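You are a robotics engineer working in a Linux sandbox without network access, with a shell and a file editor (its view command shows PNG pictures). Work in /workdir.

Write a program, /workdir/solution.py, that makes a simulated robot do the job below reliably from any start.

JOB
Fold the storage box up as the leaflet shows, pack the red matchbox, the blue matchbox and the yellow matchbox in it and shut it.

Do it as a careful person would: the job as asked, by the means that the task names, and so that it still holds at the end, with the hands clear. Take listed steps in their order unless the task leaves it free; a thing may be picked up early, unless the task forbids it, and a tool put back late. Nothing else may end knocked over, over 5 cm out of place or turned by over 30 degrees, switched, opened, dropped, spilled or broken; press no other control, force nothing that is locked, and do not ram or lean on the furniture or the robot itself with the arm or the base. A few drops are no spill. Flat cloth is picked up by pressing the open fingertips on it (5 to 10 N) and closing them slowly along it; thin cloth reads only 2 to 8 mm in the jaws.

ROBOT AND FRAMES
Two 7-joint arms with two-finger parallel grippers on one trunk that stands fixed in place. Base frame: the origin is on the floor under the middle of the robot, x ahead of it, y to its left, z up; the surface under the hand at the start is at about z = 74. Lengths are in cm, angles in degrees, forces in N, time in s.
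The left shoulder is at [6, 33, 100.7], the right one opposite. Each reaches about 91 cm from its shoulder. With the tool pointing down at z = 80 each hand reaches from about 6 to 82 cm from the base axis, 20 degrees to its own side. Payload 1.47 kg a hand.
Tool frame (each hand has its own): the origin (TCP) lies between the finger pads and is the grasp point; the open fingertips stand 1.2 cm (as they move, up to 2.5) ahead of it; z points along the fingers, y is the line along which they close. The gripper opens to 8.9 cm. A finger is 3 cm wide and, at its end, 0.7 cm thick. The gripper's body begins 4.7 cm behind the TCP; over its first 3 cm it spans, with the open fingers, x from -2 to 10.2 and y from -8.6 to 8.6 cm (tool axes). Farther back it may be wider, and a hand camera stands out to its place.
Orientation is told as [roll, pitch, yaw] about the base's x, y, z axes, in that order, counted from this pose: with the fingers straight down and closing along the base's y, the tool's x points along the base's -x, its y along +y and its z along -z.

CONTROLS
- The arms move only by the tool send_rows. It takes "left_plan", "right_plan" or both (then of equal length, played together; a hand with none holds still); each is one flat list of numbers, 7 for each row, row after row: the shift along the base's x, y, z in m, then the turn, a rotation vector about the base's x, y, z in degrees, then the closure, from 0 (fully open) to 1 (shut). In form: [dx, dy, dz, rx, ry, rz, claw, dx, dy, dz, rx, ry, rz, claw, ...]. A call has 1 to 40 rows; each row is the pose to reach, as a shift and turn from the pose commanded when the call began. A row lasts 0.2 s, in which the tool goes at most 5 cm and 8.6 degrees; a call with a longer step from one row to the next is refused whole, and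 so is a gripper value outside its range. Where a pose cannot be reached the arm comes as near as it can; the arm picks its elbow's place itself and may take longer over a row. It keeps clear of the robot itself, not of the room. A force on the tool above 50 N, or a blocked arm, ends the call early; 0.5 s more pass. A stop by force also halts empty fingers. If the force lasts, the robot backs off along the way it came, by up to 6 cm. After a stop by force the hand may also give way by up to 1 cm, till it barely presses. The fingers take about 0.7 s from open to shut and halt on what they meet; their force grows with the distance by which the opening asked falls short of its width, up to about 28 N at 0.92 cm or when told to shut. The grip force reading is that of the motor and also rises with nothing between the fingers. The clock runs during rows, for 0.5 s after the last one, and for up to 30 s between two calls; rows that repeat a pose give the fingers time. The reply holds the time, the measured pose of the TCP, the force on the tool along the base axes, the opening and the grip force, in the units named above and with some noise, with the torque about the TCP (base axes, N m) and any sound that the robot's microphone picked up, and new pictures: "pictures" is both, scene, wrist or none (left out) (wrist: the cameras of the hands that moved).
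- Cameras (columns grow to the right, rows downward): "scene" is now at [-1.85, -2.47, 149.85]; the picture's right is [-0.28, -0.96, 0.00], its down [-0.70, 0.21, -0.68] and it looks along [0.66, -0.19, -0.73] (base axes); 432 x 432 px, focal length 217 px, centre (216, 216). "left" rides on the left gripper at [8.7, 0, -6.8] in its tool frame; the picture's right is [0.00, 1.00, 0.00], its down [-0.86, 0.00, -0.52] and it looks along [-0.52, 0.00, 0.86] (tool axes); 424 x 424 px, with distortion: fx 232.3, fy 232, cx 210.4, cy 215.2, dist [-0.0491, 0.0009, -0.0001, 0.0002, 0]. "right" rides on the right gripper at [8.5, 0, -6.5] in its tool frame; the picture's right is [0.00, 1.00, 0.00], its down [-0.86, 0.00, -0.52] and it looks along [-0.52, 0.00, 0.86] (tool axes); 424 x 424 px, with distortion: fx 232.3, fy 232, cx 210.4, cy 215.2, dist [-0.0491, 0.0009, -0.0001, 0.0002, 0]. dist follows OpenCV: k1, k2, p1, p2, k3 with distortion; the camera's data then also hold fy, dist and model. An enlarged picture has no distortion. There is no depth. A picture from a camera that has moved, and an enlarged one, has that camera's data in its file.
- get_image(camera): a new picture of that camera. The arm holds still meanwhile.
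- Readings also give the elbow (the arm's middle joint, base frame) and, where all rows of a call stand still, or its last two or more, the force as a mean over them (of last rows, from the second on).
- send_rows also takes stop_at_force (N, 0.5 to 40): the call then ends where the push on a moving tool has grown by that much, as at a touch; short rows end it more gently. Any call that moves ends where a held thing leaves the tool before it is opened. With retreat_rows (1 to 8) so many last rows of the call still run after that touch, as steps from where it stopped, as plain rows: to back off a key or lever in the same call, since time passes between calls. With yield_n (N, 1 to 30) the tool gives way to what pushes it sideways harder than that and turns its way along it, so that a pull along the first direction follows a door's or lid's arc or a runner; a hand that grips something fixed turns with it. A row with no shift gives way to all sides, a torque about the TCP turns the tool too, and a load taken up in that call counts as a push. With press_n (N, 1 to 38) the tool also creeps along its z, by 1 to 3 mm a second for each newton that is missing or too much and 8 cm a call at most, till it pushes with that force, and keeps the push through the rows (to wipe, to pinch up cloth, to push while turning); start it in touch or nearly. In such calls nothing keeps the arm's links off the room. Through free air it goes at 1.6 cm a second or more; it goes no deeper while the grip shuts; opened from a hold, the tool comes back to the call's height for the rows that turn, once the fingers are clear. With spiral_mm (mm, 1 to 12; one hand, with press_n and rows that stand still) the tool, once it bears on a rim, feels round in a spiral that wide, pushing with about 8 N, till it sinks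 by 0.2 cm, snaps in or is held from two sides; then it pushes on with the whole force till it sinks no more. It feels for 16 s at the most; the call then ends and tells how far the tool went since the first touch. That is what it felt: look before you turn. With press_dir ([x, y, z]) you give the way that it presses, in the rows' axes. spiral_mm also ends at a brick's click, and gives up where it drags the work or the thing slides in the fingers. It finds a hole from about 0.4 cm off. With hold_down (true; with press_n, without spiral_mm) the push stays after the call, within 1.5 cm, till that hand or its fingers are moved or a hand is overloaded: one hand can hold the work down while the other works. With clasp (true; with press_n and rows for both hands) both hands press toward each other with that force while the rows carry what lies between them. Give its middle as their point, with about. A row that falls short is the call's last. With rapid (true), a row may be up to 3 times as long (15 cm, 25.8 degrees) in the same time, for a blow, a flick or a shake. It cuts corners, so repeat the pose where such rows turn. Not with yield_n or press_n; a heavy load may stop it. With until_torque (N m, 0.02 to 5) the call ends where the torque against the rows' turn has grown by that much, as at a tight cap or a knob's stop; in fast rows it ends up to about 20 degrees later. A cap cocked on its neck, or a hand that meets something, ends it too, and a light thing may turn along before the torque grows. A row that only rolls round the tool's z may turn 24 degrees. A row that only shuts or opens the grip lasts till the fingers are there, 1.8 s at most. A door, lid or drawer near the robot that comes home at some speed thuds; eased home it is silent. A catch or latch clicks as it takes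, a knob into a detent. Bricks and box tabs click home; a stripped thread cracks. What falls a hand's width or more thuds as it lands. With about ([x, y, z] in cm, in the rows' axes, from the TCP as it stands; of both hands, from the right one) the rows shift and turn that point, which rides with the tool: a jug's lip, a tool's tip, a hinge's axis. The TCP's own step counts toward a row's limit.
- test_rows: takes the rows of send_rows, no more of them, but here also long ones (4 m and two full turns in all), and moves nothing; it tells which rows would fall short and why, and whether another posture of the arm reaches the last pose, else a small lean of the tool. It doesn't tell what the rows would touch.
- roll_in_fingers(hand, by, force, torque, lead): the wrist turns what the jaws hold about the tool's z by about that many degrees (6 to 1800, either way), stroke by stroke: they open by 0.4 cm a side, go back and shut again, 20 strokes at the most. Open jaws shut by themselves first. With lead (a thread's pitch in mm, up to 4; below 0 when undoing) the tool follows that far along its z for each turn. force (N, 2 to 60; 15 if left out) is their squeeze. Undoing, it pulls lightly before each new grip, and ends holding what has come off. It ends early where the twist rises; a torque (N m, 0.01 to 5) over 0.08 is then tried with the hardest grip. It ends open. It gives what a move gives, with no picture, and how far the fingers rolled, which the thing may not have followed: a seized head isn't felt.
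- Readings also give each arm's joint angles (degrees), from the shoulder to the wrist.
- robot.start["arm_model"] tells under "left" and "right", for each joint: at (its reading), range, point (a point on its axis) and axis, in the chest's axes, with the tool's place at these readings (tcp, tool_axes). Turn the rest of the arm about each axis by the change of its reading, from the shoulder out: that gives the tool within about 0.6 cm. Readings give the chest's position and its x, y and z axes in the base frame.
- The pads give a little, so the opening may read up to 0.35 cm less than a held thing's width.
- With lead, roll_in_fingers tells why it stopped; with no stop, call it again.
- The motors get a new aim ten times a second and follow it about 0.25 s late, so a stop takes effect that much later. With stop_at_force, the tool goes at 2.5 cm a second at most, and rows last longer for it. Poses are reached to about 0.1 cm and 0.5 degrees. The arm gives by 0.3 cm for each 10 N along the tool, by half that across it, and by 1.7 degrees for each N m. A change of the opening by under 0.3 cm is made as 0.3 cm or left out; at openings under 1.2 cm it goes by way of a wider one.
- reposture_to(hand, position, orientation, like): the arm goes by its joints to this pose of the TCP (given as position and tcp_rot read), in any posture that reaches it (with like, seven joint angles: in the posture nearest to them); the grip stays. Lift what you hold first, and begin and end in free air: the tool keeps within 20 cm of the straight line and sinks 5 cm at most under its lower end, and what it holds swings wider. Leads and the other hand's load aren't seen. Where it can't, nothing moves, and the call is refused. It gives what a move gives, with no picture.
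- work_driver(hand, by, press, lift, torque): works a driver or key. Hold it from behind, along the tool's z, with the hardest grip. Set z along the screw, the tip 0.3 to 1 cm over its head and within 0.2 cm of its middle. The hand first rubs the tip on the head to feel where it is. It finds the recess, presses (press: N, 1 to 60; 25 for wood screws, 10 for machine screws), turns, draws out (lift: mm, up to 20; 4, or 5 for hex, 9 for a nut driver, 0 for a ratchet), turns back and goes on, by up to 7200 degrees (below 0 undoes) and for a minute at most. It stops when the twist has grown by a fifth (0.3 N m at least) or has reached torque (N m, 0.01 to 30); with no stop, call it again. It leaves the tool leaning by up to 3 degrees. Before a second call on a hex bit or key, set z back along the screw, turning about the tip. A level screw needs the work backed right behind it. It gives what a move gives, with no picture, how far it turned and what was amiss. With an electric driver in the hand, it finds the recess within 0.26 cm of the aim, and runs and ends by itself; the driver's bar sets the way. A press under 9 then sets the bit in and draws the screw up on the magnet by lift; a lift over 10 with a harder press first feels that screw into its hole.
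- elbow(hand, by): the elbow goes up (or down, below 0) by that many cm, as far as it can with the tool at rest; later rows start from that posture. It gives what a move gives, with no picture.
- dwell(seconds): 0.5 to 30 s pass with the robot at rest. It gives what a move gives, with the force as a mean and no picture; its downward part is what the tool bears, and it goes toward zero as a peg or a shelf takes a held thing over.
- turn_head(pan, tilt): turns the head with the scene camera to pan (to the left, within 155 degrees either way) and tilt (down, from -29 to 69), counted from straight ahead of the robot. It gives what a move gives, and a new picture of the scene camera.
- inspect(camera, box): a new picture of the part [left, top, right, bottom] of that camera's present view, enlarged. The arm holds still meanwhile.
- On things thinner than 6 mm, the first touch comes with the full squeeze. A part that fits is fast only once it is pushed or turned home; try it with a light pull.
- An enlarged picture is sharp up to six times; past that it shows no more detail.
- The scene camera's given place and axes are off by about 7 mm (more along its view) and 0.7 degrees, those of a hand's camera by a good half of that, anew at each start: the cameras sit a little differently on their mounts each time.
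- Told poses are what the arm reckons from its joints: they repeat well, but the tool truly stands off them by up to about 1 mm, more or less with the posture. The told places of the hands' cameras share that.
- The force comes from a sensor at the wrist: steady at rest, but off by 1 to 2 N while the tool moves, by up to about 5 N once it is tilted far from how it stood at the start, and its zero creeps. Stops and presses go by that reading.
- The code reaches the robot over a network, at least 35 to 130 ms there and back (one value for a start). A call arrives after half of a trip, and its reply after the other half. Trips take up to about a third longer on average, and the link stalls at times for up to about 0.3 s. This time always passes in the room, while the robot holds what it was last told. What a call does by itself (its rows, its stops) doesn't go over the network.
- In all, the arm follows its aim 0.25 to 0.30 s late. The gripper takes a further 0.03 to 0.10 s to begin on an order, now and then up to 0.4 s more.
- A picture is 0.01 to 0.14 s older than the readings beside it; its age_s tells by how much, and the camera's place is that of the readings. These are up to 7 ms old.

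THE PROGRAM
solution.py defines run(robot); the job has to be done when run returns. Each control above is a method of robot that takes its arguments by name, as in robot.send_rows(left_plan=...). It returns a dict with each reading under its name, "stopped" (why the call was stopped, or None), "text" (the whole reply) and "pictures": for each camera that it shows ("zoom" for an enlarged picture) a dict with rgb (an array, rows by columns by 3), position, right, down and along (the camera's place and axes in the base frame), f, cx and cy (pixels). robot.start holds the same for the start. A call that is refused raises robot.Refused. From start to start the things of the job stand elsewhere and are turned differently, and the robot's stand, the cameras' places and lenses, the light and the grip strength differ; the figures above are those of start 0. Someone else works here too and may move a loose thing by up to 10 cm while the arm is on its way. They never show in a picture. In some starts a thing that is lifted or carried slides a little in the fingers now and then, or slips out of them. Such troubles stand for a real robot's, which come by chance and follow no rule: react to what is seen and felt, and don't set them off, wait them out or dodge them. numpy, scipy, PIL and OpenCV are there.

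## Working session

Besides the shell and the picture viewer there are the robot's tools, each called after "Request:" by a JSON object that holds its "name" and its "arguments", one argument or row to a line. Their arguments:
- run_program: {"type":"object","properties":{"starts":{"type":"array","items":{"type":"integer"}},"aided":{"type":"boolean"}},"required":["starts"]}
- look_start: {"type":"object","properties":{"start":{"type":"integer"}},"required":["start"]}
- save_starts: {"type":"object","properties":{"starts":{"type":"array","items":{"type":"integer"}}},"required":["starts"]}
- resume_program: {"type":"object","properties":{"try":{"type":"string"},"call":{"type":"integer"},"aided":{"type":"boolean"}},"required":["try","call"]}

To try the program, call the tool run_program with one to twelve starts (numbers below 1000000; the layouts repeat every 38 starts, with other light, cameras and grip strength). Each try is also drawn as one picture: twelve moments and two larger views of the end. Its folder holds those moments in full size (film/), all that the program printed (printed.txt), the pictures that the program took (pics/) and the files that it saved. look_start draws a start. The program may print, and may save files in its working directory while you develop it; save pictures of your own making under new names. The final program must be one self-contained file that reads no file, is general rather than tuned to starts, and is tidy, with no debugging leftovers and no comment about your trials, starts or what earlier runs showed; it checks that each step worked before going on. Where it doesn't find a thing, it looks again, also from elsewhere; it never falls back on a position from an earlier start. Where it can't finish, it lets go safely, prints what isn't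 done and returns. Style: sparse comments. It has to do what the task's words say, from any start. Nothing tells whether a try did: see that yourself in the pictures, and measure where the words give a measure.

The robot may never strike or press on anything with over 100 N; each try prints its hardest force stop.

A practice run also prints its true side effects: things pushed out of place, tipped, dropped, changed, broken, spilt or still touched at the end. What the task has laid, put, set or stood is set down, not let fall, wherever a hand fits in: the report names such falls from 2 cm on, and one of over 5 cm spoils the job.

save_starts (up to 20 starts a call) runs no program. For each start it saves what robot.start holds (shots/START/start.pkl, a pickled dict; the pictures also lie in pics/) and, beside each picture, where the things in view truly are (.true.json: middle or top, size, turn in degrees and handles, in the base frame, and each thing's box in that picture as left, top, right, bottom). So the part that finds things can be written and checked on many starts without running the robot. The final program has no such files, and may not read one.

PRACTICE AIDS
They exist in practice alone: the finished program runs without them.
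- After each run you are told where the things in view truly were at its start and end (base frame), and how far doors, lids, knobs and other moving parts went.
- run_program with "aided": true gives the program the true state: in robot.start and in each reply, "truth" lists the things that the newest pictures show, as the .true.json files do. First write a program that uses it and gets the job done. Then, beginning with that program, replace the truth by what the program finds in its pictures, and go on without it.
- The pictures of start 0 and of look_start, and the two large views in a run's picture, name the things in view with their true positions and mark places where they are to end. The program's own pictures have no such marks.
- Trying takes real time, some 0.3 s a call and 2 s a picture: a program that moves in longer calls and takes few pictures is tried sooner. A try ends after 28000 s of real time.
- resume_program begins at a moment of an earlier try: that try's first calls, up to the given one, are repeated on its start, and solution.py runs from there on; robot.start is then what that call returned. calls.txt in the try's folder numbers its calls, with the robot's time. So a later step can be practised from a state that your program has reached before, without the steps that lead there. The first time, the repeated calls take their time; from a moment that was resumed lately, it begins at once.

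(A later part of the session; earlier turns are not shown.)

Request:
{"name": "run_program", "arguments": {
  "starts": [20,21,22,23,24,25,26,27,28,29]
}}

```text
start 20: the program ran to its end; ended at 1024 s after 542 calls; force stops 0; side effects: none; picture: runs/069_start20/film.png
truly, at the start (base frame, cm): storage box middle [46.6, -27.0, 74.1], turned -97.0 degrees; red matchbox middle [61.5, -6.6, 74.8], turned -134.0 degrees; storage box inside top [47.0, -27.0, 74.2], turned -97.0 degrees; blue matchbox middle [70.8, -43.2, 74.8], turned 66.0 degrees; yellow matchbox middle [79.9, -3.2, 74.8], turned 2.0 degrees; yellow little drawer middle [51.0, 10.5, 79.2], turned 0.0 degrees; short paste brush middle [59.4, 1.5, 83.6], turned -90.0 degrees; storage box right front ear middle [37.5, -36.6, 74.1], turned to -0.0 degrees (shut 90.0, open 0.0); storage box right outer wall middle [45.2, -38.2, 74.1], turned to -0.0 degrees (shut 90.0, open 0.0); storage box right wall top middle [44.9, -41.1, 74.1], turned to 0.0 degrees (shut 90.0, open 0.0); storage box right inner wall middle [44.5, -44.0, 74.1], turned to 0.0 degrees (shut 90.0, open 0.0); storage box front wall middle [38.6, -26.0, 74.1], turned to 0.0 degrees (shut 90.0, open 0.0); glue pot middle [58.5, 1.5, 77.3], turned -90.0 degrees; storage box right back ear middle [53.1, -38.5, 74.1], turned to 0.0 degrees (shut 90.0, open 0.0); storage box left inner wall middle [48.6, -10.0, 74.1], turned to 0.0 degrees (shut 90.0, open 0.0); storage box back wall middle [54.6, -28.0, 74.1], turned to -0.0 degrees (shut 90.0, open 0.0)
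truly, at the end (base frame, cm): storage box middle [43.4, -29.9, 74.1], turned -81.0 degrees; red matchbox middle [43.7, -35.0, 75.0], turned -170.0 degrees; storage box inside top [43.8, -29.9, 74.2], turned -81.0 degrees; blue matchbox middle [42.2, -25.1, 75.0], turned 9.0 degrees; yellow matchbox middle [43.1, -30.0, 75.0], turned 9.0 degrees; storage box left wall top middle [42.1, -21.7, 79.5], turned to 88.6 degrees (shut 90.0, open 0.0); storage box right wall top middle [44.7, -38.2, 79.5], turned to 88.4 degrees (shut 90.0, open 0.0); storage box left front ear middle [39.1, -22.1, 76.6], turned to 89.5 degrees (shut 90.0, open 0.0); storage box left outer wall middle [42.1, -21.4, 76.8], turned to 89.5 degrees (shut 90.0, open 0.0); storage box right outer wall middle [44.7, -38.4, 76.8], turned to 89.5 degrees (shut 90.0, open 0.0); storage box left lid wing middle [42.2, -22.3, 77.3], turned to 89.8 degrees (shut 90.0, open 0.0); storage box left inner wall middle [42.1, -21.9, 76.9], turned to 90.6 degrees (shut 90.0, open 0.0); storage box right lid wing middle [44.5, -37.5, 77.3], turned to 93.6 degrees (shut 90.0, open 0.0); storage box left back ear middle [45.1, -21.2, 76.6], turned to 89.5 degrees (shut 90.0, open 0.0); storage box right back ear middle [47.6, -37.7, 76.6], turned to 89.5 degrees (shut 90.0, open 0.0); storage box lid middle [43.5, -29.9, 79.3], turned to 91.5 degrees (shut 90.0, open 0.0)
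truly, parts that move: storage box right front ear turns from 90 (shut) to 0 (open) degrees: -0 at the start, -9.1 to 158.9 on the way, 89.5 at the end; storage box right outer wall turns from 90 (shut) to 0 (open) degrees: -0 at the start, -0 to 90.4 on the way, 89.5 at the end; storage box right wall top turns from 90 (shut) to 0 (open) degrees: 0 at the start, 0 to 103.5 on the way, 88.4 at the end; storage box right inner wall turns from 90 (shut) to 0 (open) degrees: 0 at the start, 0 to 104.9 on the way, 90.8 at the end; storage box front wall turns from 90 (shut) to 0 (open) degrees: 0 at the start, 0 to 142.2 on the way, 89.8 at the end; storage box right back ear turns from 90 (shut) to 0 (open) degrees: 0 at the start, -3.8 to 162.1 on the way, 89.5 at the end; storage box left inner wall turns from 90 (shut) to 0 (open) degrees: 0 at the start, 0 to 104.2 on the way, 90.6 at the end; storage box back wall turns from 90 (shut) to 0 (open) degrees: -0 at the start, -0.1 to 90.7 on the way, 90.7 at the end
The box is folded, packed and shut.

start 21: the program ran to its end; ended at 985 s after 547 calls; force stops 0; side effects: none; picture: runs/069_start21/film.png
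truly, at the start (base frame, cm): storage box middle [57.0, -25.5, 74.1], turned -95.0 degrees; red matchbox middle [64.9, -10.8, 75.0], turned 79.0 degrees; storage box inside top [57.4, -25.6, 74.2], turned -95.0 degrees; blue matchbox middle [69.6, -52.3, 74.8], turned -5.0 degrees; yellow matchbox middle [82.0, -6.0, 74.8], turned 153.0 degrees; short paste brush middle [64.4, 1.5, 83.6], turned -90.0 degrees; yellow little drawer middle [56.0, 10.5, 79.2], turned 0.0 degrees; storage box right front ear middle [48.3, -35.5, 74.1], turned to -0.0 degrees (shut 90.0, open 0.0); storage box right inner wall middle [55.6, -42.6, 74.1], turned to 0.0 degrees (shut 90.0, open 0.0); storage box right wall top middle [55.8, -39.7, 74.1], turned to 0.0 degrees (shut 90.0, open 0.0); storage box right outer wall middle [56.1, -36.8, 74.1], turned to -0.0 degrees (shut 90.0, open 0.0); glue pot middle [63.5, 1.5, 77.3], turned -90.0 degrees; storage box left inner wall middle [58.5, -8.5, 74.1], turned to -0.0 degrees (shut 90.0, open 0.0); storage box left front ear middle [50.1, -14.2, 74.1], turned to -0.0 degrees (shut 90.0, open 0.0); storage box left wall top middle [58.2, -11.4, 74.1], turned to -0.0 degrees (shut 90.0, open 0.0); storage box right back ear middle [64.0, -36.8, 74.1], turned to 0.0 degrees (shut 90.0, open 0.0)
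truly, at the end (base frame, cm): storage box middle [49.4, -27.8, 74.1], turned -83.0 degrees; red matchbox middle [49.9, -33.0, 75.0], turned 9.0 degrees; storage box inside top [49.8, -27.8, 74.2], turned -83.0 degrees; yellow matchbox middle [49.2, -28.0, 75.0], turned -173.0 degrees; storage box right wall top middle [50.5, -36.2, 79.5], turned to 88.5 degrees (shut 90.0, open 0.0); storage box left wall top middle [48.4, -19.5, 79.5], turned to 88.6 degrees (shut 90.0, open 0.0); storage box left front ear middle [45.4, -19.9, 76.7], turned to 89.5 degrees (shut 90.0, open 0.0); storage box right outer wall middle [50.5, -36.4, 76.8], turned to 89.5 degrees (shut 90.0, open 0.0); storage box left outer wall middle [48.4, -19.3, 76.8], turned to 89.5 degrees (shut 90.0, open 0.0); storage box right lid wing middle [50.3, -35.5, 77.3], turned to 90.7 degrees (shut 90.0, open 0.0); storage box left lid wing middle [48.4, -20.3, 77.3], turned to 93.0 degrees (shut 90.0, open 0.0); storage box left inner wall middle [48.4, -19.8, 76.9], turned to 90.6 degrees (shut 90.0, open 0.0); storage box right back ear middle [53.4, -35.8, 76.6], turned to 89.5 degrees (shut 90.0, open 0.0); storage box left back ear middle [51.4, -19.2, 76.6], turned to 89.5 degrees (shut 90.0, open 0.0); yellow little drawer middle [56.0, 10.5, 79.2], turned 0.0 degrees; short paste brush middle [64.4, 1.5, 83.6], turned -90.0 degrees
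truly, parts that move: storage box right front ear turns from 90 (shut) to 0 (open) degrees: -0 at the start, -8.2 to 157.8 on the way, 89.5 at the end; storage box right inner wall turns from 90 (shut) to 0 (open) degrees: 0 at the start, 0 to 98.6 on the way, 90.7 at the end; storage box right wall top turns from 90 (shut) to 0 (open) degrees: 0 at the start, 0 to 103.6 on the way, 88.5 at the end; storage box right outer wall turns from 90 (shut) to 0 (open) degrees: -0 at the start, -0 to 90.4 on the way, 89.5 at the end; storage box left inner wall turns from 90 (shut) to 0 (open) degrees: -0 at the start, -0 to 106.1 on the way, 90.6 at the end; storage box left front ear turns from 90 (shut) to 0 (open) degrees: -0 at the start, -8.2 to 163.9 on the way, 89.5 at the end; storage box left wall top turns from 90 (shut) to 0 (open) degrees: -0 at the start, -0.4 to 102.4 on the way, 88.6 at the end; storage box right back ear turns from 90 (shut) to 0 (open) degrees: 0 at the start, -3.5 to 163.8 on the way, 89.5 at the end
The box is folded, packed and shut.

start 22: the program ran to its end; ended at 1068 s after 545 calls; force stops 0; side effects: none; picture: runs/069_start22/film.png
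truly, at the start (base frame, cm): storage box middle [57.8, -31.3, 74.1], turned -67.0 degrees; red matchbox middle [64.9, -5.5, 74.8], turned 93.0 degrees; storage box inside top [58.2, -31.1, 74.2], turned -67.0 degrees; blue matchbox middle [75.6, -45.6, 74.8], turned 82.0 degrees; yellow matchbox middle [77.3, 5.1, 74.8], turned 61.0 degrees; storage box front wall middle [50.4, -34.4, 74.1], turned to 0.0 degrees (shut 90.0, open 0.0); short paste brush middle [69.4, 6.5, 83.6], turned -90.0 degrees; storage box left front ear middle [46.4, -24.5, 74.1], turned to -0.0 degrees (shut 90.0, open 0.0); yellow little drawer middle [61.0, 15.5, 79.2], turned 0.0 degrees; storage box right front ear middle [54.6, -44.2, 74.1], turned to -0.0 degrees (shut 90.0, open 0.0); storage box left inner wall middle [51.3, -15.5, 74.1], turned to 0.0 degrees (shut 90.0, open 0.0); storage box left outer wall middle [53.5, -20.9, 74.1], turned to -0.0 degrees (shut 90.0, open 0.0); storage box left wall top middle [52.4, -18.2, 74.1], turned to 0.0 degrees (shut 90.0, open 0.0); glue pot middle [68.5, 6.5, 77.3], turned -90.0 degrees; storage box right outer wall middle [62.2, -41.7, 74.1], turned to -0.0 degrees (shut 90.0, open 0.0); storage box right wall top middle [63.3, -44.4, 74.1], turned to 0.0 degrees (shut 90.0, open 0.0)
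truly, at the end (base frame, cm): storage box middle [53.7, -26.3, 74.1], turned -83.0 degrees; red matchbox middle [54.1, -31.3, 75.0], turned -171.0 degrees; storage box inside top [54.1, -26.3, 74.2], turned -83.0 degrees; blue matchbox middle [53.1, -21.5, 75.0], turned 5.0 degrees; yellow matchbox middle [53.6, -26.4, 75.0], turned 7.0 degrees; storage box left wall top middle [52.7, -18.0, 79.5], turned to 87.6 degrees (shut 90.0, open 0.0); storage box right wall top middle [54.7, -34.6, 79.5], turned to 87.7 degrees (shut 90.0, open 0.0); storage box left front ear middle [49.7, -18.4, 76.6], turned to 89.5 degrees (shut 90.0, open 0.0); storage box left outer wall middle [52.7, -17.8, 76.8], turned to 89.5 degrees (shut 90.0, open 0.0); storage box right outer wall middle [54.7, -34.9, 76.8], turned to 89.5 degrees (shut 90.0, open 0.0); storage box left lid wing middle [52.7, -18.7, 77.3], turned to 91.0 degrees (shut 90.0, open 0.0); storage box right lid wing middle [54.6, -34.1, 77.3], turned to 89.1 degrees (shut 90.0, open 0.0); storage box left inner wall middle [52.7, -18.3, 76.9], turned to 91.6 degrees (shut 90.0, open 0.0); storage box right inner wall middle [54.7, -34.4, 76.9], turned to 91.7 degrees (shut 90.0, open 0.0); storage box left back ear middle [55.7, -17.7, 76.6], turned to 89.5 degrees (shut 90.0, open 0.0); storage box right back ear middle [57.7, -34.3, 76.6], turned to 89.5 degrees (shut 90.0, open 0.0)
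truly, parts that move: storage box front wall turns from 90 (shut) to 0 (open) degrees: 0 at the start, 0 to 142.5 on the way, 90.1 at the end; storage box left front ear turns from 90 (shut) to 0 (open) degrees: -0 at the start, -10 to 163.6 on the way, 89.5 at the end; storage box right front ear turns from 90 (shut) to 0 (open) degrees: -0 at the start, -10 to 161 on the way, 89.5 at the end; storage box left inner wall turns from 90 (shut) to 0 (open) degrees: 0 at the start, 0 to 94.6 on the way, 91.6 at the end; storage box left outer wall turns from 90 (shut) to 0 (open) degrees: -0 at the start, -0.3 to 90.4 on the way, 89.5 at the end; storage box left wall top turns from 90 (shut) to 0 (open) degrees: 0 at the start, -0.4 to 103.1 on the way, 87.6 at the end; storage box right outer wall turns from 90 (shut) to 0 (open) degrees: -0 at the start, -0 to 90.4 on the way, 89.5 at the end; storage box right wall top turns from 90 (shut) to 0 (open) degrees: 0 at the start, 0 to 103.4 on the way, 87.7 at the end
The box is folded, packed and shut.

start 23: the program ran to its end; ended at 1122 s after 628 calls; force stops 1, the hardest at 50 N; side effects: none; picture: runs/069_start23/film.png
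truly, at the start (base frame, cm): storage box middle [50.6, -22.1, 74.1], turned -78.0 degrees; red matchbox middle [66.3, -0.8, 74.8], turned -10.0 degrees; storage box inside top [50.9, -22.0, 74.2], turned -78.0 degrees; blue matchbox middle [75.8, -44.4, 74.8], turned 83.0 degrees; yellow matchbox middle [76.1, 3.8, 74.8], turned 166.0 degrees; storage box right front ear middle [45.1, -34.2, 74.1], turned to -0.0 degrees (shut 90.0, open 0.0); storage box front wall middle [42.7, -23.8, 74.1], turned to 0.0 degrees (shut 90.0, open 0.0); short paste brush middle [64.4, 6.5, 83.6], turned -90.0 degrees; storage box right outer wall middle [52.9, -33.2, 74.1], turned to -0.0 degrees (shut 90.0, open 0.0); storage box right wall top middle [53.5, -36.0, 74.1], turned to 0.0 degrees (shut 90.0, open 0.0); storage box right inner wall middle [54.1, -38.8, 74.1], turned to 0.0 degrees (shut 90.0, open 0.0); yellow little drawer middle [56.0, 15.5, 79.2], turned 0.0 degrees; storage box right back ear middle [60.5, -30.9, 74.1], turned to 0.0 degrees (shut 90.0, open 0.0); storage box left inner wall middle [47.0, -5.4, 74.1], turned to 0.0 degrees (shut 90.0, open 0.0); storage box back wall middle [58.4, -20.4, 74.1], turned to -0.0 degrees (shut 90.0, open 0.0); storage box left front ear middle [40.6, -13.3, 74.1], turned to -0.0 degrees (shut 90.0, open 0.0)
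truly, at the end (base frame, cm): storage box middle [48.5, -27.8, 74.1], turned -82.0 degrees; red matchbox middle [49.0, -32.7, 75.0], turned 9.0 degrees; storage box inside top [48.9, -27.7, 74.2], turned -82.0 degrees; blue matchbox middle [47.8, -23.0, 75.0], turned 7.0 degrees; yellow matchbox middle [48.3, -27.8, 75.0], turned -172.0 degrees; storage box right lid wing middle [52.9, -35.0, 84.9], turned to 90.2 degrees (shut 90.0, open 0.0); storage box left lid wing middle [52.5, -17.4, 84.9], turned to -0.6 degrees (shut 90.0, open 0.0); storage box right wall top middle [49.7, -36.1, 79.5], turned to 88.4 degrees (shut 90.0, open 0.0); storage box left wall top middle [47.4, -19.5, 79.5], turned to 88.3 degrees (shut 90.0, open 0.0); storage box right front ear middle [46.7, -36.5, 76.6], turned to 89.5 degrees (shut 90.0, open 0.0); storage box left front ear middle [44.4, -19.9, 76.6], turned to 89.5 degrees (shut 90.0, open 0.0); storage box right outer wall middle [49.7, -36.3, 76.8], turned to 89.5 degrees (shut 90.0, open 0.0); storage box right inner wall middle [49.6, -35.8, 76.9], turned to 90.8 degrees (shut 90.0, open 0.0); storage box left outer wall middle [47.3, -19.3, 76.8], turned to 89.5 degrees (shut 90.0, open 0.0); storage box left inner wall middle [47.4, -19.8, 76.9], turned to 90.9 degrees (shut 90.0, open 0.0); storage box right back ear middle [52.7, -35.7, 76.6], turned to 89.5 degrees (shut 90.0, open 0.0)
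truly, parts that move: storage box right front ear turns from 90 (shut) to 0 (open) degrees: -0 at the start, -8.7 to 163.8 on the way, 89.5 at the end; storage box front wall turns from 90 (shut) to 0 (open) degrees: 0 at the start, 0 to 142 on the way, 90.9 at the end; storage box right outer wall turns from 90 (shut) to 0 (open) degrees: -0 at the start, -0 to 90.5 on the way, 89.5 at the end; storage box right wall top turns from 90 (shut) to 0 (open) degrees: 0 at the start, 0 to 103.6 on the way, 88.4 at the end; storage box right inner wall turns from 90 (shut) to 0 (open) degrees: 0 at the start, 0 to 101.5 on the way, 90.8 at the end; storage box right back ear turns from 90 (shut) to 0 (open) degrees: 0 at the start, -4.1 to 162 on the way, 89.5 at the end; storage box left inner wall turns from 90 (shut) to 0 (open) degrees: 0 at the start, 0 to 100.3 on the way, 90.9 at the end; storage box back wall turns from 90 (shut) to 0 (open) degrees: -0 at the start, -0 to 90.6 on the way, 89.9 at the end
Letting go because a move of the left hand was stopped by force.
Letting go because the front wall is not in the fingers.
Letting go because the front wall is not in the fingers.
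Letting go because the front wall is not in the fingers.
Letting go because the box could not be moved.
Letting go because the front wall is not in the fingers.
Letting go because the front wall is not in the fingers.
Letting go because the front wall is not in the fingers.
Letting go because the front wall is not in the fingers.
Letting go because the box could not be moved.
Not done: fold the left wing, shut the lid.

start 24: the program ran to its end; ended at 1099 s after 568 calls; force stops 0; side effects: none; picture: runs/069_start24/film.png
truly, at the start (base frame, cm): storage box middle [59.1, -27.9, 74.1], turned -116.0 degrees; red matchbox middle [72.9, -5.0, 74.8], turned -88.0 degrees; storage box inside top [59.5, -28.1, 74.2], turned -116.0 degrees; blue matchbox middle [79.5, -47.4, 75.0], turned -75.0 degrees; yellow matchbox middle [84.5, 3.4, 74.8], turned -69.0 degrees; yellow little drawer middle [61.0, 15.5, 79.2], turned 0.0 degrees; short paste brush middle [69.4, 6.5, 83.6], turned -90.0 degrees; glue pot middle [68.5, 6.5, 77.3], turned -90.0 degrees; red little drawer middle [74.5, 15.0, 79.2], turned -86.0 degrees; storage box left front ear middle [56.7, -14.9, 74.1], turned to -0.0 degrees (shut 90.0, open 0.0); storage box right front ear middle [47.3, -34.0, 74.1], turned to -0.0 degrees (shut 90.0, open 0.0); little chest middle [69.5, 30.7, 78.4], turned -90.0 degrees; storage box left inner wall middle [66.7, -12.6, 74.1], turned to -0.0 degrees (shut 90.0, open 0.0); storage box front wall middle [51.9, -24.4, 74.1], turned to -0.0 degrees (shut 90.0, open 0.0); storage box left wall top middle [65.4, -15.1, 74.1], turned to -0.0 degrees (shut 90.0, open 0.0); storage box right outer wall middle [54.1, -38.0, 74.1],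 turned to 0.0 degrees (shut 90.0, open 0.0)
truly, at the end (base frame, cm): storage box middle [55.5, -26.3, 74.1], turned -86.0 degrees; red matchbox middle [55.8, -31.3, 75.0], turned 5.0 degrees; storage box inside top [55.9, -26.3, 74.2], turned -86.0 degrees; yellow matchbox middle [55.3, -26.2, 75.0], turned 4.0 degrees; storage box left wall top middle [54.9, -18.0, 79.5], turned to 88.0 degrees (shut 90.0, open 0.0); storage box right wall top middle [56.1, -34.7, 79.5], turned to 87.0 degrees (shut 90.0, open 0.0); storage box left front ear middle [51.9, -18.2, 76.6], turned to 89.5 degrees (shut 90.0, open 0.0); storage box left outer wall middle [54.9, -17.7, 76.8], turned to 89.5 degrees (shut 90.0, open 0.0); storage box right outer wall middle [56.2, -34.9, 76.8], turned to 89.5 degrees (shut 90.0, open 0.0); storage box right lid wing middle [56.1, -34.1, 77.3], turned to 88.6 degrees (shut 90.0, open 0.0); storage box left lid wing middle [54.9, -18.7, 77.3], turned to 92.5 degrees (shut 90.0, open 0.0); storage box left inner wall middle [54.9, -18.2, 76.9], turned to 91.3 degrees (shut 90.0, open 0.0); storage box left back ear middle [57.9, -17.8, 76.6], turned to 89.5 degrees (shut 90.0, open 0.0); short paste brush middle [69.4, 6.5, 83.6], turned -90.0 degrees; yellow little drawer middle [61.0, 15.5, 79.2], turned 0.0 degrees; storage box lid middle [55.6, -26.3, 79.3], turned to 91.5 degrees (shut 90.0, open 0.0)
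truly, parts that move: storage box left front ear turns from 90 (shut) to 0 (open) degrees: -0 at the start, -10.5 to 163.1 on the way, 89.5 at the end; storage box right front ear turns from 90 (shut) to 0 (open) degrees: -0 at the start, -10.5 to 163.7 on the way, 89.5 at the end; storage box left inner wall turns from 90 (shut) to 0 (open) degrees: -0 at the start, -0 to 92.1 on the way, 91.3 at the end; storage box front wall turns from 90 (shut) to 0 (open) degrees: -0 at the start, -0 to 142.9 on the way, 89.9 at the end; storage box left wall top turns from 90 (shut) to 0 (open) degrees: -0 at the start, -0.4 to 103 on the way, 88 at the end; storage box right outer wall turns from 90 (shut) to 0 (open) degrees: 0 at the start, 0 to 90.4 on the way, 89.5 at the end; storage box right wall top turns from 90 (shut) to 0 (open) degrees: 0 at the start, 0 to 103.7 on the way, 87 at the end; storage box right inner wall turns from 90 (shut) to 0 (open) degrees: 0 at the start, 0 to 100.2 on the way, 92.6 at the end
The box is folded, packed and shut.

start 25: the program ran to its end; ended at 482 s after 270 calls; force stops 0; side effects: none; picture: runs/069_start25/film.png
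truly, at the start (base frame, cm): storage box middle [38.1, -25.8, 74.1], turned -80.0 degrees; red matchbox middle [60.5, -15.5, 75.0], turned -7.0 degrees; storage box inside top [38.5, -25.8, 74.2], turned -80.0 degrees; blue matchbox middle [49.0, -54.9, 74.8], turned 30.0 degrees; yellow matchbox middle [61.0, -7.9, 74.8], turned -136.0 degrees; short paste brush middle [49.4, -3.5, 83.6], turned -90.0 degrees; yellow little drawer middle [41.0, 5.5, 79.2], turned 0.0 degrees; glue pot middle [48.5, -3.5, 77.3], turned -90.0 degrees; storage box left inner wall middle [35.0, -9.0, 74.1], turned to -0.0 degrees (shut 90.0, open 0.0); red little drawer middle [54.5, 5.0, 79.2], turned -86.0 degrees; storage box left wall top middle [35.5, -11.9, 74.1], turned to -0.0 degrees (shut 90.0, open 0.0); storage box right inner wall middle [41.2, -42.7, 74.1], turned to -0.0 degrees (shut 90.0, open 0.0); storage box right wall top middle [40.7, -39.8, 74.1], turned to -0.0 degrees (shut 90.0, open 0.0); storage box left outer wall middle [36.1, -14.7, 74.1], turned to 0.0 degrees (shut 90.0, open 0.0); storage box left back ear middle [43.9, -13.9, 74.1], turned to 0.0 degrees (shut 90.0, open 0.0); storage box right outer wall middle [40.2, -37.0, 74.1], turned to -0.0 degrees (shut 90.0, open 0.0)
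truly, at the end (base frame, cm): storage box middle [33.7, -25.6, 74.1], turned -89.0 degrees; red matchbox middle [40.5, -69.5, 74.8], turned 0.0 degrees; storage box inside top [34.1, -25.6, 74.2], turned -89.0 degrees; blue matchbox middle [48.8, -69.7, 74.8], turned 0.0 degrees; yellow matchbox middle [32.8, -69.8, 74.8], turned -180.0 degrees; storage box left inner wall middle [33.4, -8.5, 74.1], turned to 0.0 degrees (shut 90.0, open 0.0); yellow little drawer middle [41.0, 5.5, 79.2], turned 0.0 degrees; storage box right inner wall middle [34.0, -42.7, 74.1], turned to 0.0 degrees (shut 90.0, open 0.0); storage box left wall top middle [33.4, -11.4, 74.1], turned to 0.0 degrees (shut 90.0, open 0.0); storage box right wall top middle [33.9, -39.8, 74.1], turned to 0.0 degrees (shut 90.0, open 0.0); storage box right front ear middle [26.0, -36.4, 74.1], turned to 0.1 degrees (shut 90.0, open 0.0); storage box left front ear middle [25.6, -15.1, 74.1], turned to 0.3 degrees (shut 90.0, open 0.0); storage box left outer wall middle [33.5, -14.3, 74.1], turned to 0.0 degrees (shut 90.0, open 0.0); storage box right outer wall middle [33.9, -36.9, 74.1], turned to 0.2 degrees (shut 90.0, open 0.0); short paste brush middle [49.4, -3.5, 83.6], turned -90.0 degrees; storage box left back ear middle [41.4, -14.8, 74.1], turned to 0.5 degrees (shut 90.0, open 0.0)
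truly, parts that move: storage box left inner wall turns from 90 (shut) to 0 (open) degrees: -0 at the start, -0 to -0 on the way, 0 at the end; storage box left wall top turns from 90 (shut) to 0 (open) degrees: -0 at the start, -0 to -0 on the way, 0 at the end; storage box right inner wall turns from 90 (shut) to 0 (open) degrees: -0 at the start, -0 to -0 on the way, 0 at the end; storage box right wall top turns from 90 (shut) to 0 (open) degrees: -0 at the start, -0 to -0 on the way, 0 at the end; storage box left outer wall turns from 90 (shut) to 0 (open) degrees: 0 at the start, 0 to 0.1 on the way, 0 at the end; storage box left back ear turns from 90 (shut) to 0 (open) degrees: 0 at the start, 0 to 0.5 on the way, 0.5 at the end; storage box right outer wall turns from 90 (shut) to 0 (open) degrees: -0 at the start, -0 to 0.2 on the way, 0.2 at the end; storage box right back ear turns from 90 (shut) to 0 (open) degrees: -0 at the start, -0 to 0.7 on the way, 0.6 at the end
Letting go because the left hand could not reach its pose.
Letting go because the left hand could not reach its pose.
Letting go because the left hand could not reach its pose.
Letting go because the fold does not stay.
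Letting go because the left hand could not reach its pose.
Letting go because the left hand could not reach its pose.
Letting go because the left hand could not reach its pose.
Letting go because the fold does not stay.
Not done: fold the front, fold the back, fold the left back ear, fold the right back ear, fold the left front ear, fold the right front ear, fold the right outer, fold the left outer, lock the left wall, lock the right wall, pack the blue matchbox, pack the red matchbox, pack the yellow matchbox, fold the right wing, fold the tuck, fold the left wing, shut the lid.

start 26: the program ran to its end; ended at 1111 s after 578 calls; force stops 0; side effects: none; picture: runs/069_start26/film.png
truly, at the start (base frame, cm): storage box middle [58.2, -34.8, 74.1], turned -83.0 degrees; red matchbox middle [67.9, -7.4, 74.8], turned 96.0 degrees; storage box inside top [58.6, -34.8, 74.2], turned -83.0 degrees; blue matchbox middle [73.9, -54.9, 74.8], turned 79.0 degrees; yellow matchbox middle [81.9, -3.7, 74.8], turned -42.0 degrees; short paste brush middle [69.4, 1.5, 83.6], turned -90.0 degrees; yellow little drawer middle [61.0, 10.5, 79.2], turned 0.0 degrees; storage box left inner wall middle [56.0, -17.9, 74.1], turned to 0.0 degrees (shut 90.0, open 0.0); glue pot middle [68.5, 1.5, 77.3], turned -90.0 degrees; storage box left wall top middle [56.4, -20.7, 74.1], turned to 0.0 degrees (shut 90.0, open 0.0); storage box right front ear middle [51.6, -46.4, 74.1], turned to -0.0 degrees (shut 90.0, open 0.0); storage box left front ear middle [49.0, -25.2, 74.1], turned to -0.0 degrees (shut 90.0, open 0.0); storage box left outer wall middle [56.8, -23.6, 74.1], turned to -0.0 degrees (shut 90.0, open 0.0); storage box front wall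 middle [50.2, -35.8, 74.1], turned to 0.0 degrees (shut 90.0, open 0.0); storage box right wall top middle [59.9, -49.0, 74.1], turned to 0.0 degrees (shut 90.0, open 0.0); storage box right inner wall middle [60.3, -51.8, 74.1], turned to 0.0 degrees (shut 90.0, open 0.0)
truly, at the end (base frame, cm): storage box middle [53.3, -26.6, 74.1], turned -84.0 degrees; red matchbox middle [53.8, -31.6, 75.0], turned -172.0 degrees; storage box inside top [53.7, -26.5, 74.2], turned -84.0 degrees; yellow matchbox middle [53.0, -26.5, 75.0], turned 6.0 degrees; storage box right wall top middle [54.2, -34.9, 79.5], turned to 88.3 degrees (shut 90.0, open 0.0); storage box left wall top middle [52.5, -18.2, 79.5], turned to 88.7 degrees (shut 90.0, open 0.0); storage box left front ear middle [49.5, -18.6, 76.7], turned to 89.5 degrees (shut 90.0, open 0.0); storage box right outer wall middle [54.2, -35.1, 76.8], turned to 89.5 degrees (shut 90.0, open 0.0); storage box left outer wall middle [52.5, -18.0, 76.8], turned to 89.5 degrees (shut 90.0, open 0.0); storage box right lid wing middle [54.1, -34.3, 77.3], turned to 90.3 degrees (shut 90.0, open 0.0); storage box left lid wing middle [52.5, -18.9, 77.3], turned to 89.8 degrees (shut 90.0, open 0.0); storage box left inner wall middle [52.5, -18.5, 76.9], turned to 90.5 degrees (shut 90.0, open 0.0); storage box right back ear middle [57.1, -34.6, 76.6], turned to 89.5 degrees (shut 90.0, open 0.0); storage box left back ear middle [55.5, -18.0, 76.6], turned to 89.5 degrees (shut 90.0, open 0.0); yellow little drawer middle [61.0, 10.5, 79.2], turned 0.0 degrees; short paste brush middle [69.4, 1.5, 83.6], turned -90.0 degrees
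truly, parts that move: storage box left inner wall turns from 90 (shut) to 0 (open) degrees: 0 at the start, 0 to 95.9 on the way, 90.5 at the end; storage box left wall top turns from 90 (shut) to 0 (open) degrees: 0 at the start, -0.3 to 102.5 on the way, 88.7 at the end; storage box right front ear turns from 90 (shut) to 0 (open) degrees: -0 at the start, -9.5 to 160.6 on the way, 89.5 at the end; storage box left front ear turns from 90 (shut) to 0 (open) degrees: -0 at the start, -9.5 to 163.6 on the way, 89.5 at the end; storage box left outer wall turns from 90 (shut) to 0 (open) degrees: -0 at the start, -0.3 to 90.4 on the way, 89.5 at the end; storage box front wall turns from 90 (shut) to 0 (open) degrees: 0 at the start, 0 to 142.4 on the way, 89.7 at the end; storage box right wall top turns from 90 (shut) to 0 (open) degrees: 0 at the start, -0.1 to 103.5 on the way, 88.3 at the end; storage box right inner wall turns from 90 (shut) to 0 (open) degrees: 0 at the start, -0.1 to 110 on the way, 90.9 at the end
The box is folded, packed and shut.

start 27: the program ran to its end; ended at 1027 s after 558 calls; force stops 0; side effects: none; picture: runs/069_start27/film.png
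truly, at the start (base frame, cm): storage box middle [47.7, -24.9, 74.1], turned -79.0 degrees; red matchbox middle [74.8, -0.2, 74.8], turned 173.0 degrees; storage box inside top [48.0, -24.9, 74.2], turned -79.0 degrees; blue matchbox middle [68.0, -48.5, 74.8], turned -82.0 degrees; yellow matchbox middle [61.1, -8.6, 75.0], turned -49.0 degrees; short paste brush middle [59.4, 1.5, 83.6], turned -90.0 degrees; yellow little drawer middle [51.0, 10.5, 79.2], turned 0.0 degrees; storage box right inner wall middle [50.9, -41.8, 74.1], turned to 0.0 degrees (shut 90.0, open 0.0); storage box right wall top middle [50.3, -38.9, 74.1], turned to 0.0 degrees (shut 90.0, open 0.0); storage box right outer wall middle [49.8, -36.0, 74.1], turned to -0.0 degrees (shut 90.0, open 0.0); storage box right front ear middle [41.9, -36.9, 74.1], turned to -0.0 degrees (shut 90.0, open 0.0); storage box right back ear middle [57.4, -33.9, 74.1], turned to 0.0 degrees (shut 90.0, open 0.0); storage box left inner wall middle [44.5, -8.1, 74.1], turned to 0.0 degrees (shut 90.0, open 0.0); storage box front wall middle [39.8, -26.4, 74.1], turned to 0.0 degrees (shut 90.0, open 0.0); glue pot middle [58.5, 1.5, 77.3], turned -90.0 degrees; storage box left wall top middle [45.0, -11.0, 74.1], turned to 0.0 degrees (shut 90.0, open 0.0)
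truly, at the end (base frame, cm): storage box middle [45.3, -29.8, 74.1], turned -80.0 degrees; red matchbox middle [45.8, -34.3, 75.0], turned -170.0 degrees; storage box inside top [45.7, -29.8, 74.2], turned -80.0 degrees; blue matchbox middle [44.2, -25.2, 75.0], turned 9.0 degrees; yellow matchbox middle [45.0, -29.6, 75.0], turned 10.0 degrees; storage box right wall top middle [46.7, -38.1, 79.5], turned to 88.6 degrees (shut 90.0, open 0.0); storage box left wall top middle [43.8, -21.6, 79.5], turned to 88.4 degrees (shut 90.0, open 0.0); storage box right front ear middle [43.7, -38.6, 76.7], turned to 89.5 degrees (shut 90.0, open 0.0); storage box right outer wall middle [46.8, -38.3, 76.8], turned to 89.5 degrees (shut 90.0, open 0.0); storage box right lid wing middle [46.6, -37.5, 77.3], turned to 88.9 degrees (shut 90.0, open 0.0); storage box left front ear middle [40.8, -22.1, 76.7], turned to 89.5 degrees (shut 90.0, open 0.0); storage box right inner wall middle [46.7, -37.8, 76.9], turned to 90.7 degrees (shut 90.0, open 0.0); storage box left outer wall middle [43.8, -21.4, 76.8], turned to 89.5 degrees (shut 90.0, open 0.0); storage box left lid wing middle [43.9, -22.2, 77.3], turned to 88.9 degrees (shut 90.0, open 0.0); storage box left inner wall middle [43.9, -21.9, 76.9], turned to 90.8 degrees (shut 90.0, open 0.0); storage box right back ear middle [49.7, -37.5, 76.6], turned to 89.5 degrees (shut 90.0, open 0.0)
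truly, parts that move: storage box right inner wall turns from 90 (shut) to 0 (open) degrees: 0 at the start, 0 to 105.2 on the way, 90.7 at the end; storage box right wall top turns from 90 (shut) to 0 (open) degrees: 0 at the start, 0 to 103.6 on the way, 88.6 at the end; storage box right outer wall turns from 90 (shut) to 0 (open) degrees: -0 at the start, -0 to 90.4 on the way, 89.5 at the end; storage box right front ear turns from 90 (shut) to 0 (open) degrees: -0 at the start, -9.9 to 164.7 on the way, 89.5 at the end; storage box right back ear turns from 90 (shut) to 0 (open) degrees: 0 at the start, -3.5 to 161.3 on the way, 89.5 at the end; storage box left inner wall turns from 90 (shut) to 0 (open) degrees: 0 at the start, 0 to 107.5 on the way, 90.8 at the end; storage box front wall turns from 90 (shut) to 0 (open) degrees: 0 at the start, 0 to 142.6 on the way, 89.3 at the end; storage box left wall top turns from 90 (shut) to 0 (open) degrees: 0 at the start, -0.3 to 103.1 on the way, 88.4 at the end
The box is folded, packed and shut.

start 28: the program ran to its end; ended at 1096 s after 578 calls; force stops 0; side effects: none; picture: runs/069_start28/film.png
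truly, at the start (base frame, cm): storage box middle [47.2, -23.9, 74.1], turned -106.0 degrees; red matchbox middle [61.3, -1.0, 74.8], turned -10.0 degrees; storage box inside top [47.6, -24.0, 74.2], turned -106.0 degrees; blue matchbox middle [67.7, -46.1, 74.8], turned 112.0 degrees; yellow matchbox middle [64.6, -9.3, 74.8], turned -148.0 degrees; storage box right inner wall middle [42.6, -40.4, 74.1], turned to 0.0 degrees (shut 90.0, open 0.0); storage box right wall top middle [43.3, -37.6, 74.1], turned to 0.0 degrees (shut 90.0, open 0.0); storage box right outer wall middle [44.1, -34.8, 74.1], turned to -0.0 degrees (shut 90.0, open 0.0); short paste brush middle [59.4, 6.5, 83.6], turned -90.0 degrees; storage box right front ear middle [36.7, -32.0, 74.1], turned to -0.0 degrees (shut 90.0, open 0.0); storage box right back ear middle [51.9, -36.3, 74.1], turned to 0.0 degrees (shut 90.0, open 0.0); storage box right lid wing middle [60.1, -37.6, 74.1], turned to 0.0 degrees (shut 90.0, open 0.0); yellow little drawer middle [51.0, 15.5, 79.2], turned 0.0 degrees; storage box front wall middle [39.5, -21.7, 74.1], turned to 0.0 degrees (shut 90.0, open 0.0); glue pot middle [58.5, 6.5, 77.3], turned -90.0 degrees; storage box back wall middle [54.9, -26.0, 74.1], turned to -0.0 degrees (shut 90.0, open 0.0)
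truly, at the end (base frame, cm): storage box middle [43.6, -29.9, 74.1], turned -74.0 degrees; red matchbox middle [44.8, -34.6, 75.0], turned 19.0 degrees; storage box inside top [44.0, -29.8, 74.2], turned -74.0 degrees; blue matchbox middle [41.9, -25.3, 75.0], turned -166.0 degrees; yellow matchbox middle [43.4, -29.8, 75.0], turned -163.0 degrees; storage box left lid wing middle [45.8, -19.2, 84.9], turned to 1.3 degrees (shut 90.0, open 0.0); storage box right lid wing middle [48.7, -36.5, 84.8], turned to 89.7 degrees (shut 90.0, open 0.0); storage box left wall top middle [41.3, -21.9, 79.5], turned to 88.3 degrees (shut 90.0, open 0.0); storage box right wall top middle [45.9, -38.0, 79.5], turned to 88.6 degrees (shut 90.0, open 0.0); storage box right front ear middle [43.0, -38.8, 76.6], turned to 89.5 degrees (shut 90.0, open 0.0); storage box left outer wall middle [41.2, -21.7, 76.8], turned to 89.5 degrees (shut 90.0, open 0.0); storage box right outer wall middle [46.0, -38.2, 76.8], turned to 89.5 degrees (shut 90.0, open 0.0); storage box left front ear middle [38.4, -22.7, 76.6], turned to 89.5 degrees (shut 90.0, open 0.0); storage box left inner wall middle [41.4, -22.2, 76.9], turned to 90.9 degrees (shut 90.0, open 0.0); storage box right inner wall middle [45.8, -37.7, 76.9], turned to 90.6 degrees (shut 90.0, open 0.0); storage box left back ear middle [44.2, -21.1, 76.6], turned to 89.5 degrees (shut 90.0, open 0.0)
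truly, parts that move: storage box right inner wall turns from 90 (shut) to 0 (open) degrees: 0 at the start, 0 to 105.4 on the way, 90.6 at the end; storage box right wall top turns from 90 (shut) to 0 (open) degrees: 0 at the start, 0 to 103.4 on the way, 88.6 at the end; storage box right outer wall turns from 90 (shut) to 0 (open) degrees: -0 at the start, -0 to 90.5 on the way, 89.5 at the end; storage box right front ear turns from 90 (shut) to 0 (open) degrees: -0 at the start, -14.1 to 163.9 on the way, 89.5 at the end; storage box right back ear turns from 90 (shut) to 0 (open) degrees: 0 at the start, -4.3 to 158.6 on the way, 89.5 at the end; storage box right lid wing turns from 90 (shut) to 0 (open) degrees: 0 at the start, -8.7 to 151.9 on the way, 89.7 at the end; storage box front wall turns from 90 (shut) to 0 (open) degrees: 0 at the start, 0 to 144.7 on the way, 90.2 at the end; storage box back wall turns from 90 (shut) to 0 (open) degrees: -0 at the start, -0.1 to 90.8 on the way, 90.6 at the end
Letting go because the lid is not in the fingers.
Letting go because the lid is not in the fingers.
Letting go because the lid is not in the fingers.
Letting go because the fold does not stay.
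Letting go because the lid is not in the fingers.
Letting go because the lid is not in the fingers.
Letting go because the lid is not in the fingers.
Letting go because the fold does not stay.
Not done: fold the tuck, fold the left wing, shut the lid.

start 29: the program ran to its end; ended at 982 s after 523 calls; force stops 0; side effects: none; picture: runs/069_start29/film.png
truly, at the start (base frame, cm): storage box middle [37.5, -25.4, 74.1], turned -125.0 degrees; red matchbox middle [60.7, -14.7, 74.8], turned 107.0 degrees; storage box inside top [37.8, -25.6, 74.2], turned -125.0 degrees; blue matchbox middle [55.5, -51.1, 74.8], turned 14.0 degrees; yellow matchbox middle [59.7, 1.6, 74.8], turned 114.0 degrees; short paste brush middle [49.4, 6.5, 83.6], turned -90.0 degrees; storage box right back ear middle [37.8, -38.7, 74.1], turned to 0.0 degrees (shut 90.0, open 0.0); storage box right lid wing middle [45.1, -42.7, 74.1], turned to 0.0 degrees (shut 90.0, open 0.0); glue pot middle [48.5, 6.5, 77.3], turned -90.0 degrees; storage box back wall middle [44.1, -30.0, 74.1], turned to -0.0 degrees (shut 90.0, open 0.0); storage box lid middle [50.6, -34.6, 74.1], turned to -0.0 degrees (shut 90.0, open 0.0); storage box right outer wall middle [31.0, -34.7, 74.1], turned to -0.0 degrees (shut 90.0, open 0.0); storage box right wall top middle [29.3, -37.1, 74.1], turned to 0.0 degrees (shut 90.0, open 0.0); storage box right inner wall middle [27.6, -39.4, 74.1], turned to 0.0 degrees (shut 90.0, open 0.0); yellow little drawer middle [41.0, 15.5, 79.2], turned 0.0 degrees; storage box tuck flap middle [56.8, -39.0, 74.1], turned to -0.0 degrees (shut 90.0, open 0.0)
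truly, at the end (base frame, cm): storage box middle [36.2, -33.6, 74.1], turned -76.0 degrees; red matchbox middle [37.1, -38.5, 75.0], turned -164.0 degrees; yellow matchbox middle [35.9, -33.6, 75.0], turned -166.0 degrees; storage box right wall top middle [38.2, -41.7, 79.5], turned to 87.9 degrees (shut 90.0, open 0.0); storage box left wall top middle [34.1, -25.4, 79.5], turned to 88.3 degrees (shut 90.0, open 0.0); storage box left front ear middle [31.2, -26.2, 76.6], turned to 89.5 degrees (shut 90.0, open 0.0); storage box right outer wall middle [38.3, -41.9, 76.8], turned to 89.5 degrees (shut 90.0, open 0.0); storage box left outer wall middle [34.0, -25.2, 76.8], turned to 89.5 degrees (shut 90.0, open 0.0); storage box right lid wing middle [38.1, -41.1, 77.3], turned to 89.4 degrees (shut 90.0, open 0.0); storage box left lid wing middle [34.2, -26.1, 77.3], turned to 91.1 degrees (shut 90.0, open 0.0); storage box left inner wall middle [34.2, -25.7, 76.9], turned to 91.0 degrees (shut 90.0, open 0.0); storage box left back ear middle [37.0, -24.7, 76.6], turned to 89.5 degrees (shut 90.0, open 0.0); storage box lid middle [36.2, -33.5, 79.3], turned to 91.5 degrees (shut 90.0, open 0.0); storage box front wall middle [31.0, -34.9, 76.8], turned to 89.8 degrees (shut 90.0, open 0.0); storage box tuck flap middle [31.2, -34.8, 76.7], turned to 88.0 degrees (shut 90.0, open 0.0); storage box back wall middle [41.3, -32.2, 76.8], turned to 90.7 degrees (shut 90.0, open 0.0)
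truly, parts that move: storage box right back ear turns from 90 (shut) to 0 (open) degrees: 0 at the start, -4 to 159.1 on the way, 89.5 at the end; storage box right lid wing turns from 90 (shut) to 0 (open) degrees: 0 at the start, -8.7 to 151.4 on the way, 89.4 at the end; storage box back wall turns from 90 (shut) to 0 (open) degrees: -0 at the start, -0.1 to 90.7 on the way, 90.7 at the end; storage box lid turns from 90 (shut) to 0 (open) degrees: -0 at the start, -2.6 to 91.5 on the way, 91.5 at the end; storage box right outer wall turns from 90 (shut) to 0 (open) degrees: -0 at the start, -0 to 90.4 on the way, 89.5 at the end; storage box right wall top turns from 90 (shut) to 0 (open) degrees: 0 at the start, 0 to 103.6 on the way, 87.9 at the end; storage box right inner wall turns from 90 (shut) to 0 (open) degrees: 0 at the start, 0 to 92.2 on the way, 91.5 at the end; storage box tuck flap turns from 90 (shut) to 0 (open) degrees: -0 at the start, -0 to 117.4 on the way, 88 at the end
The box is folded, packed and shut.
```

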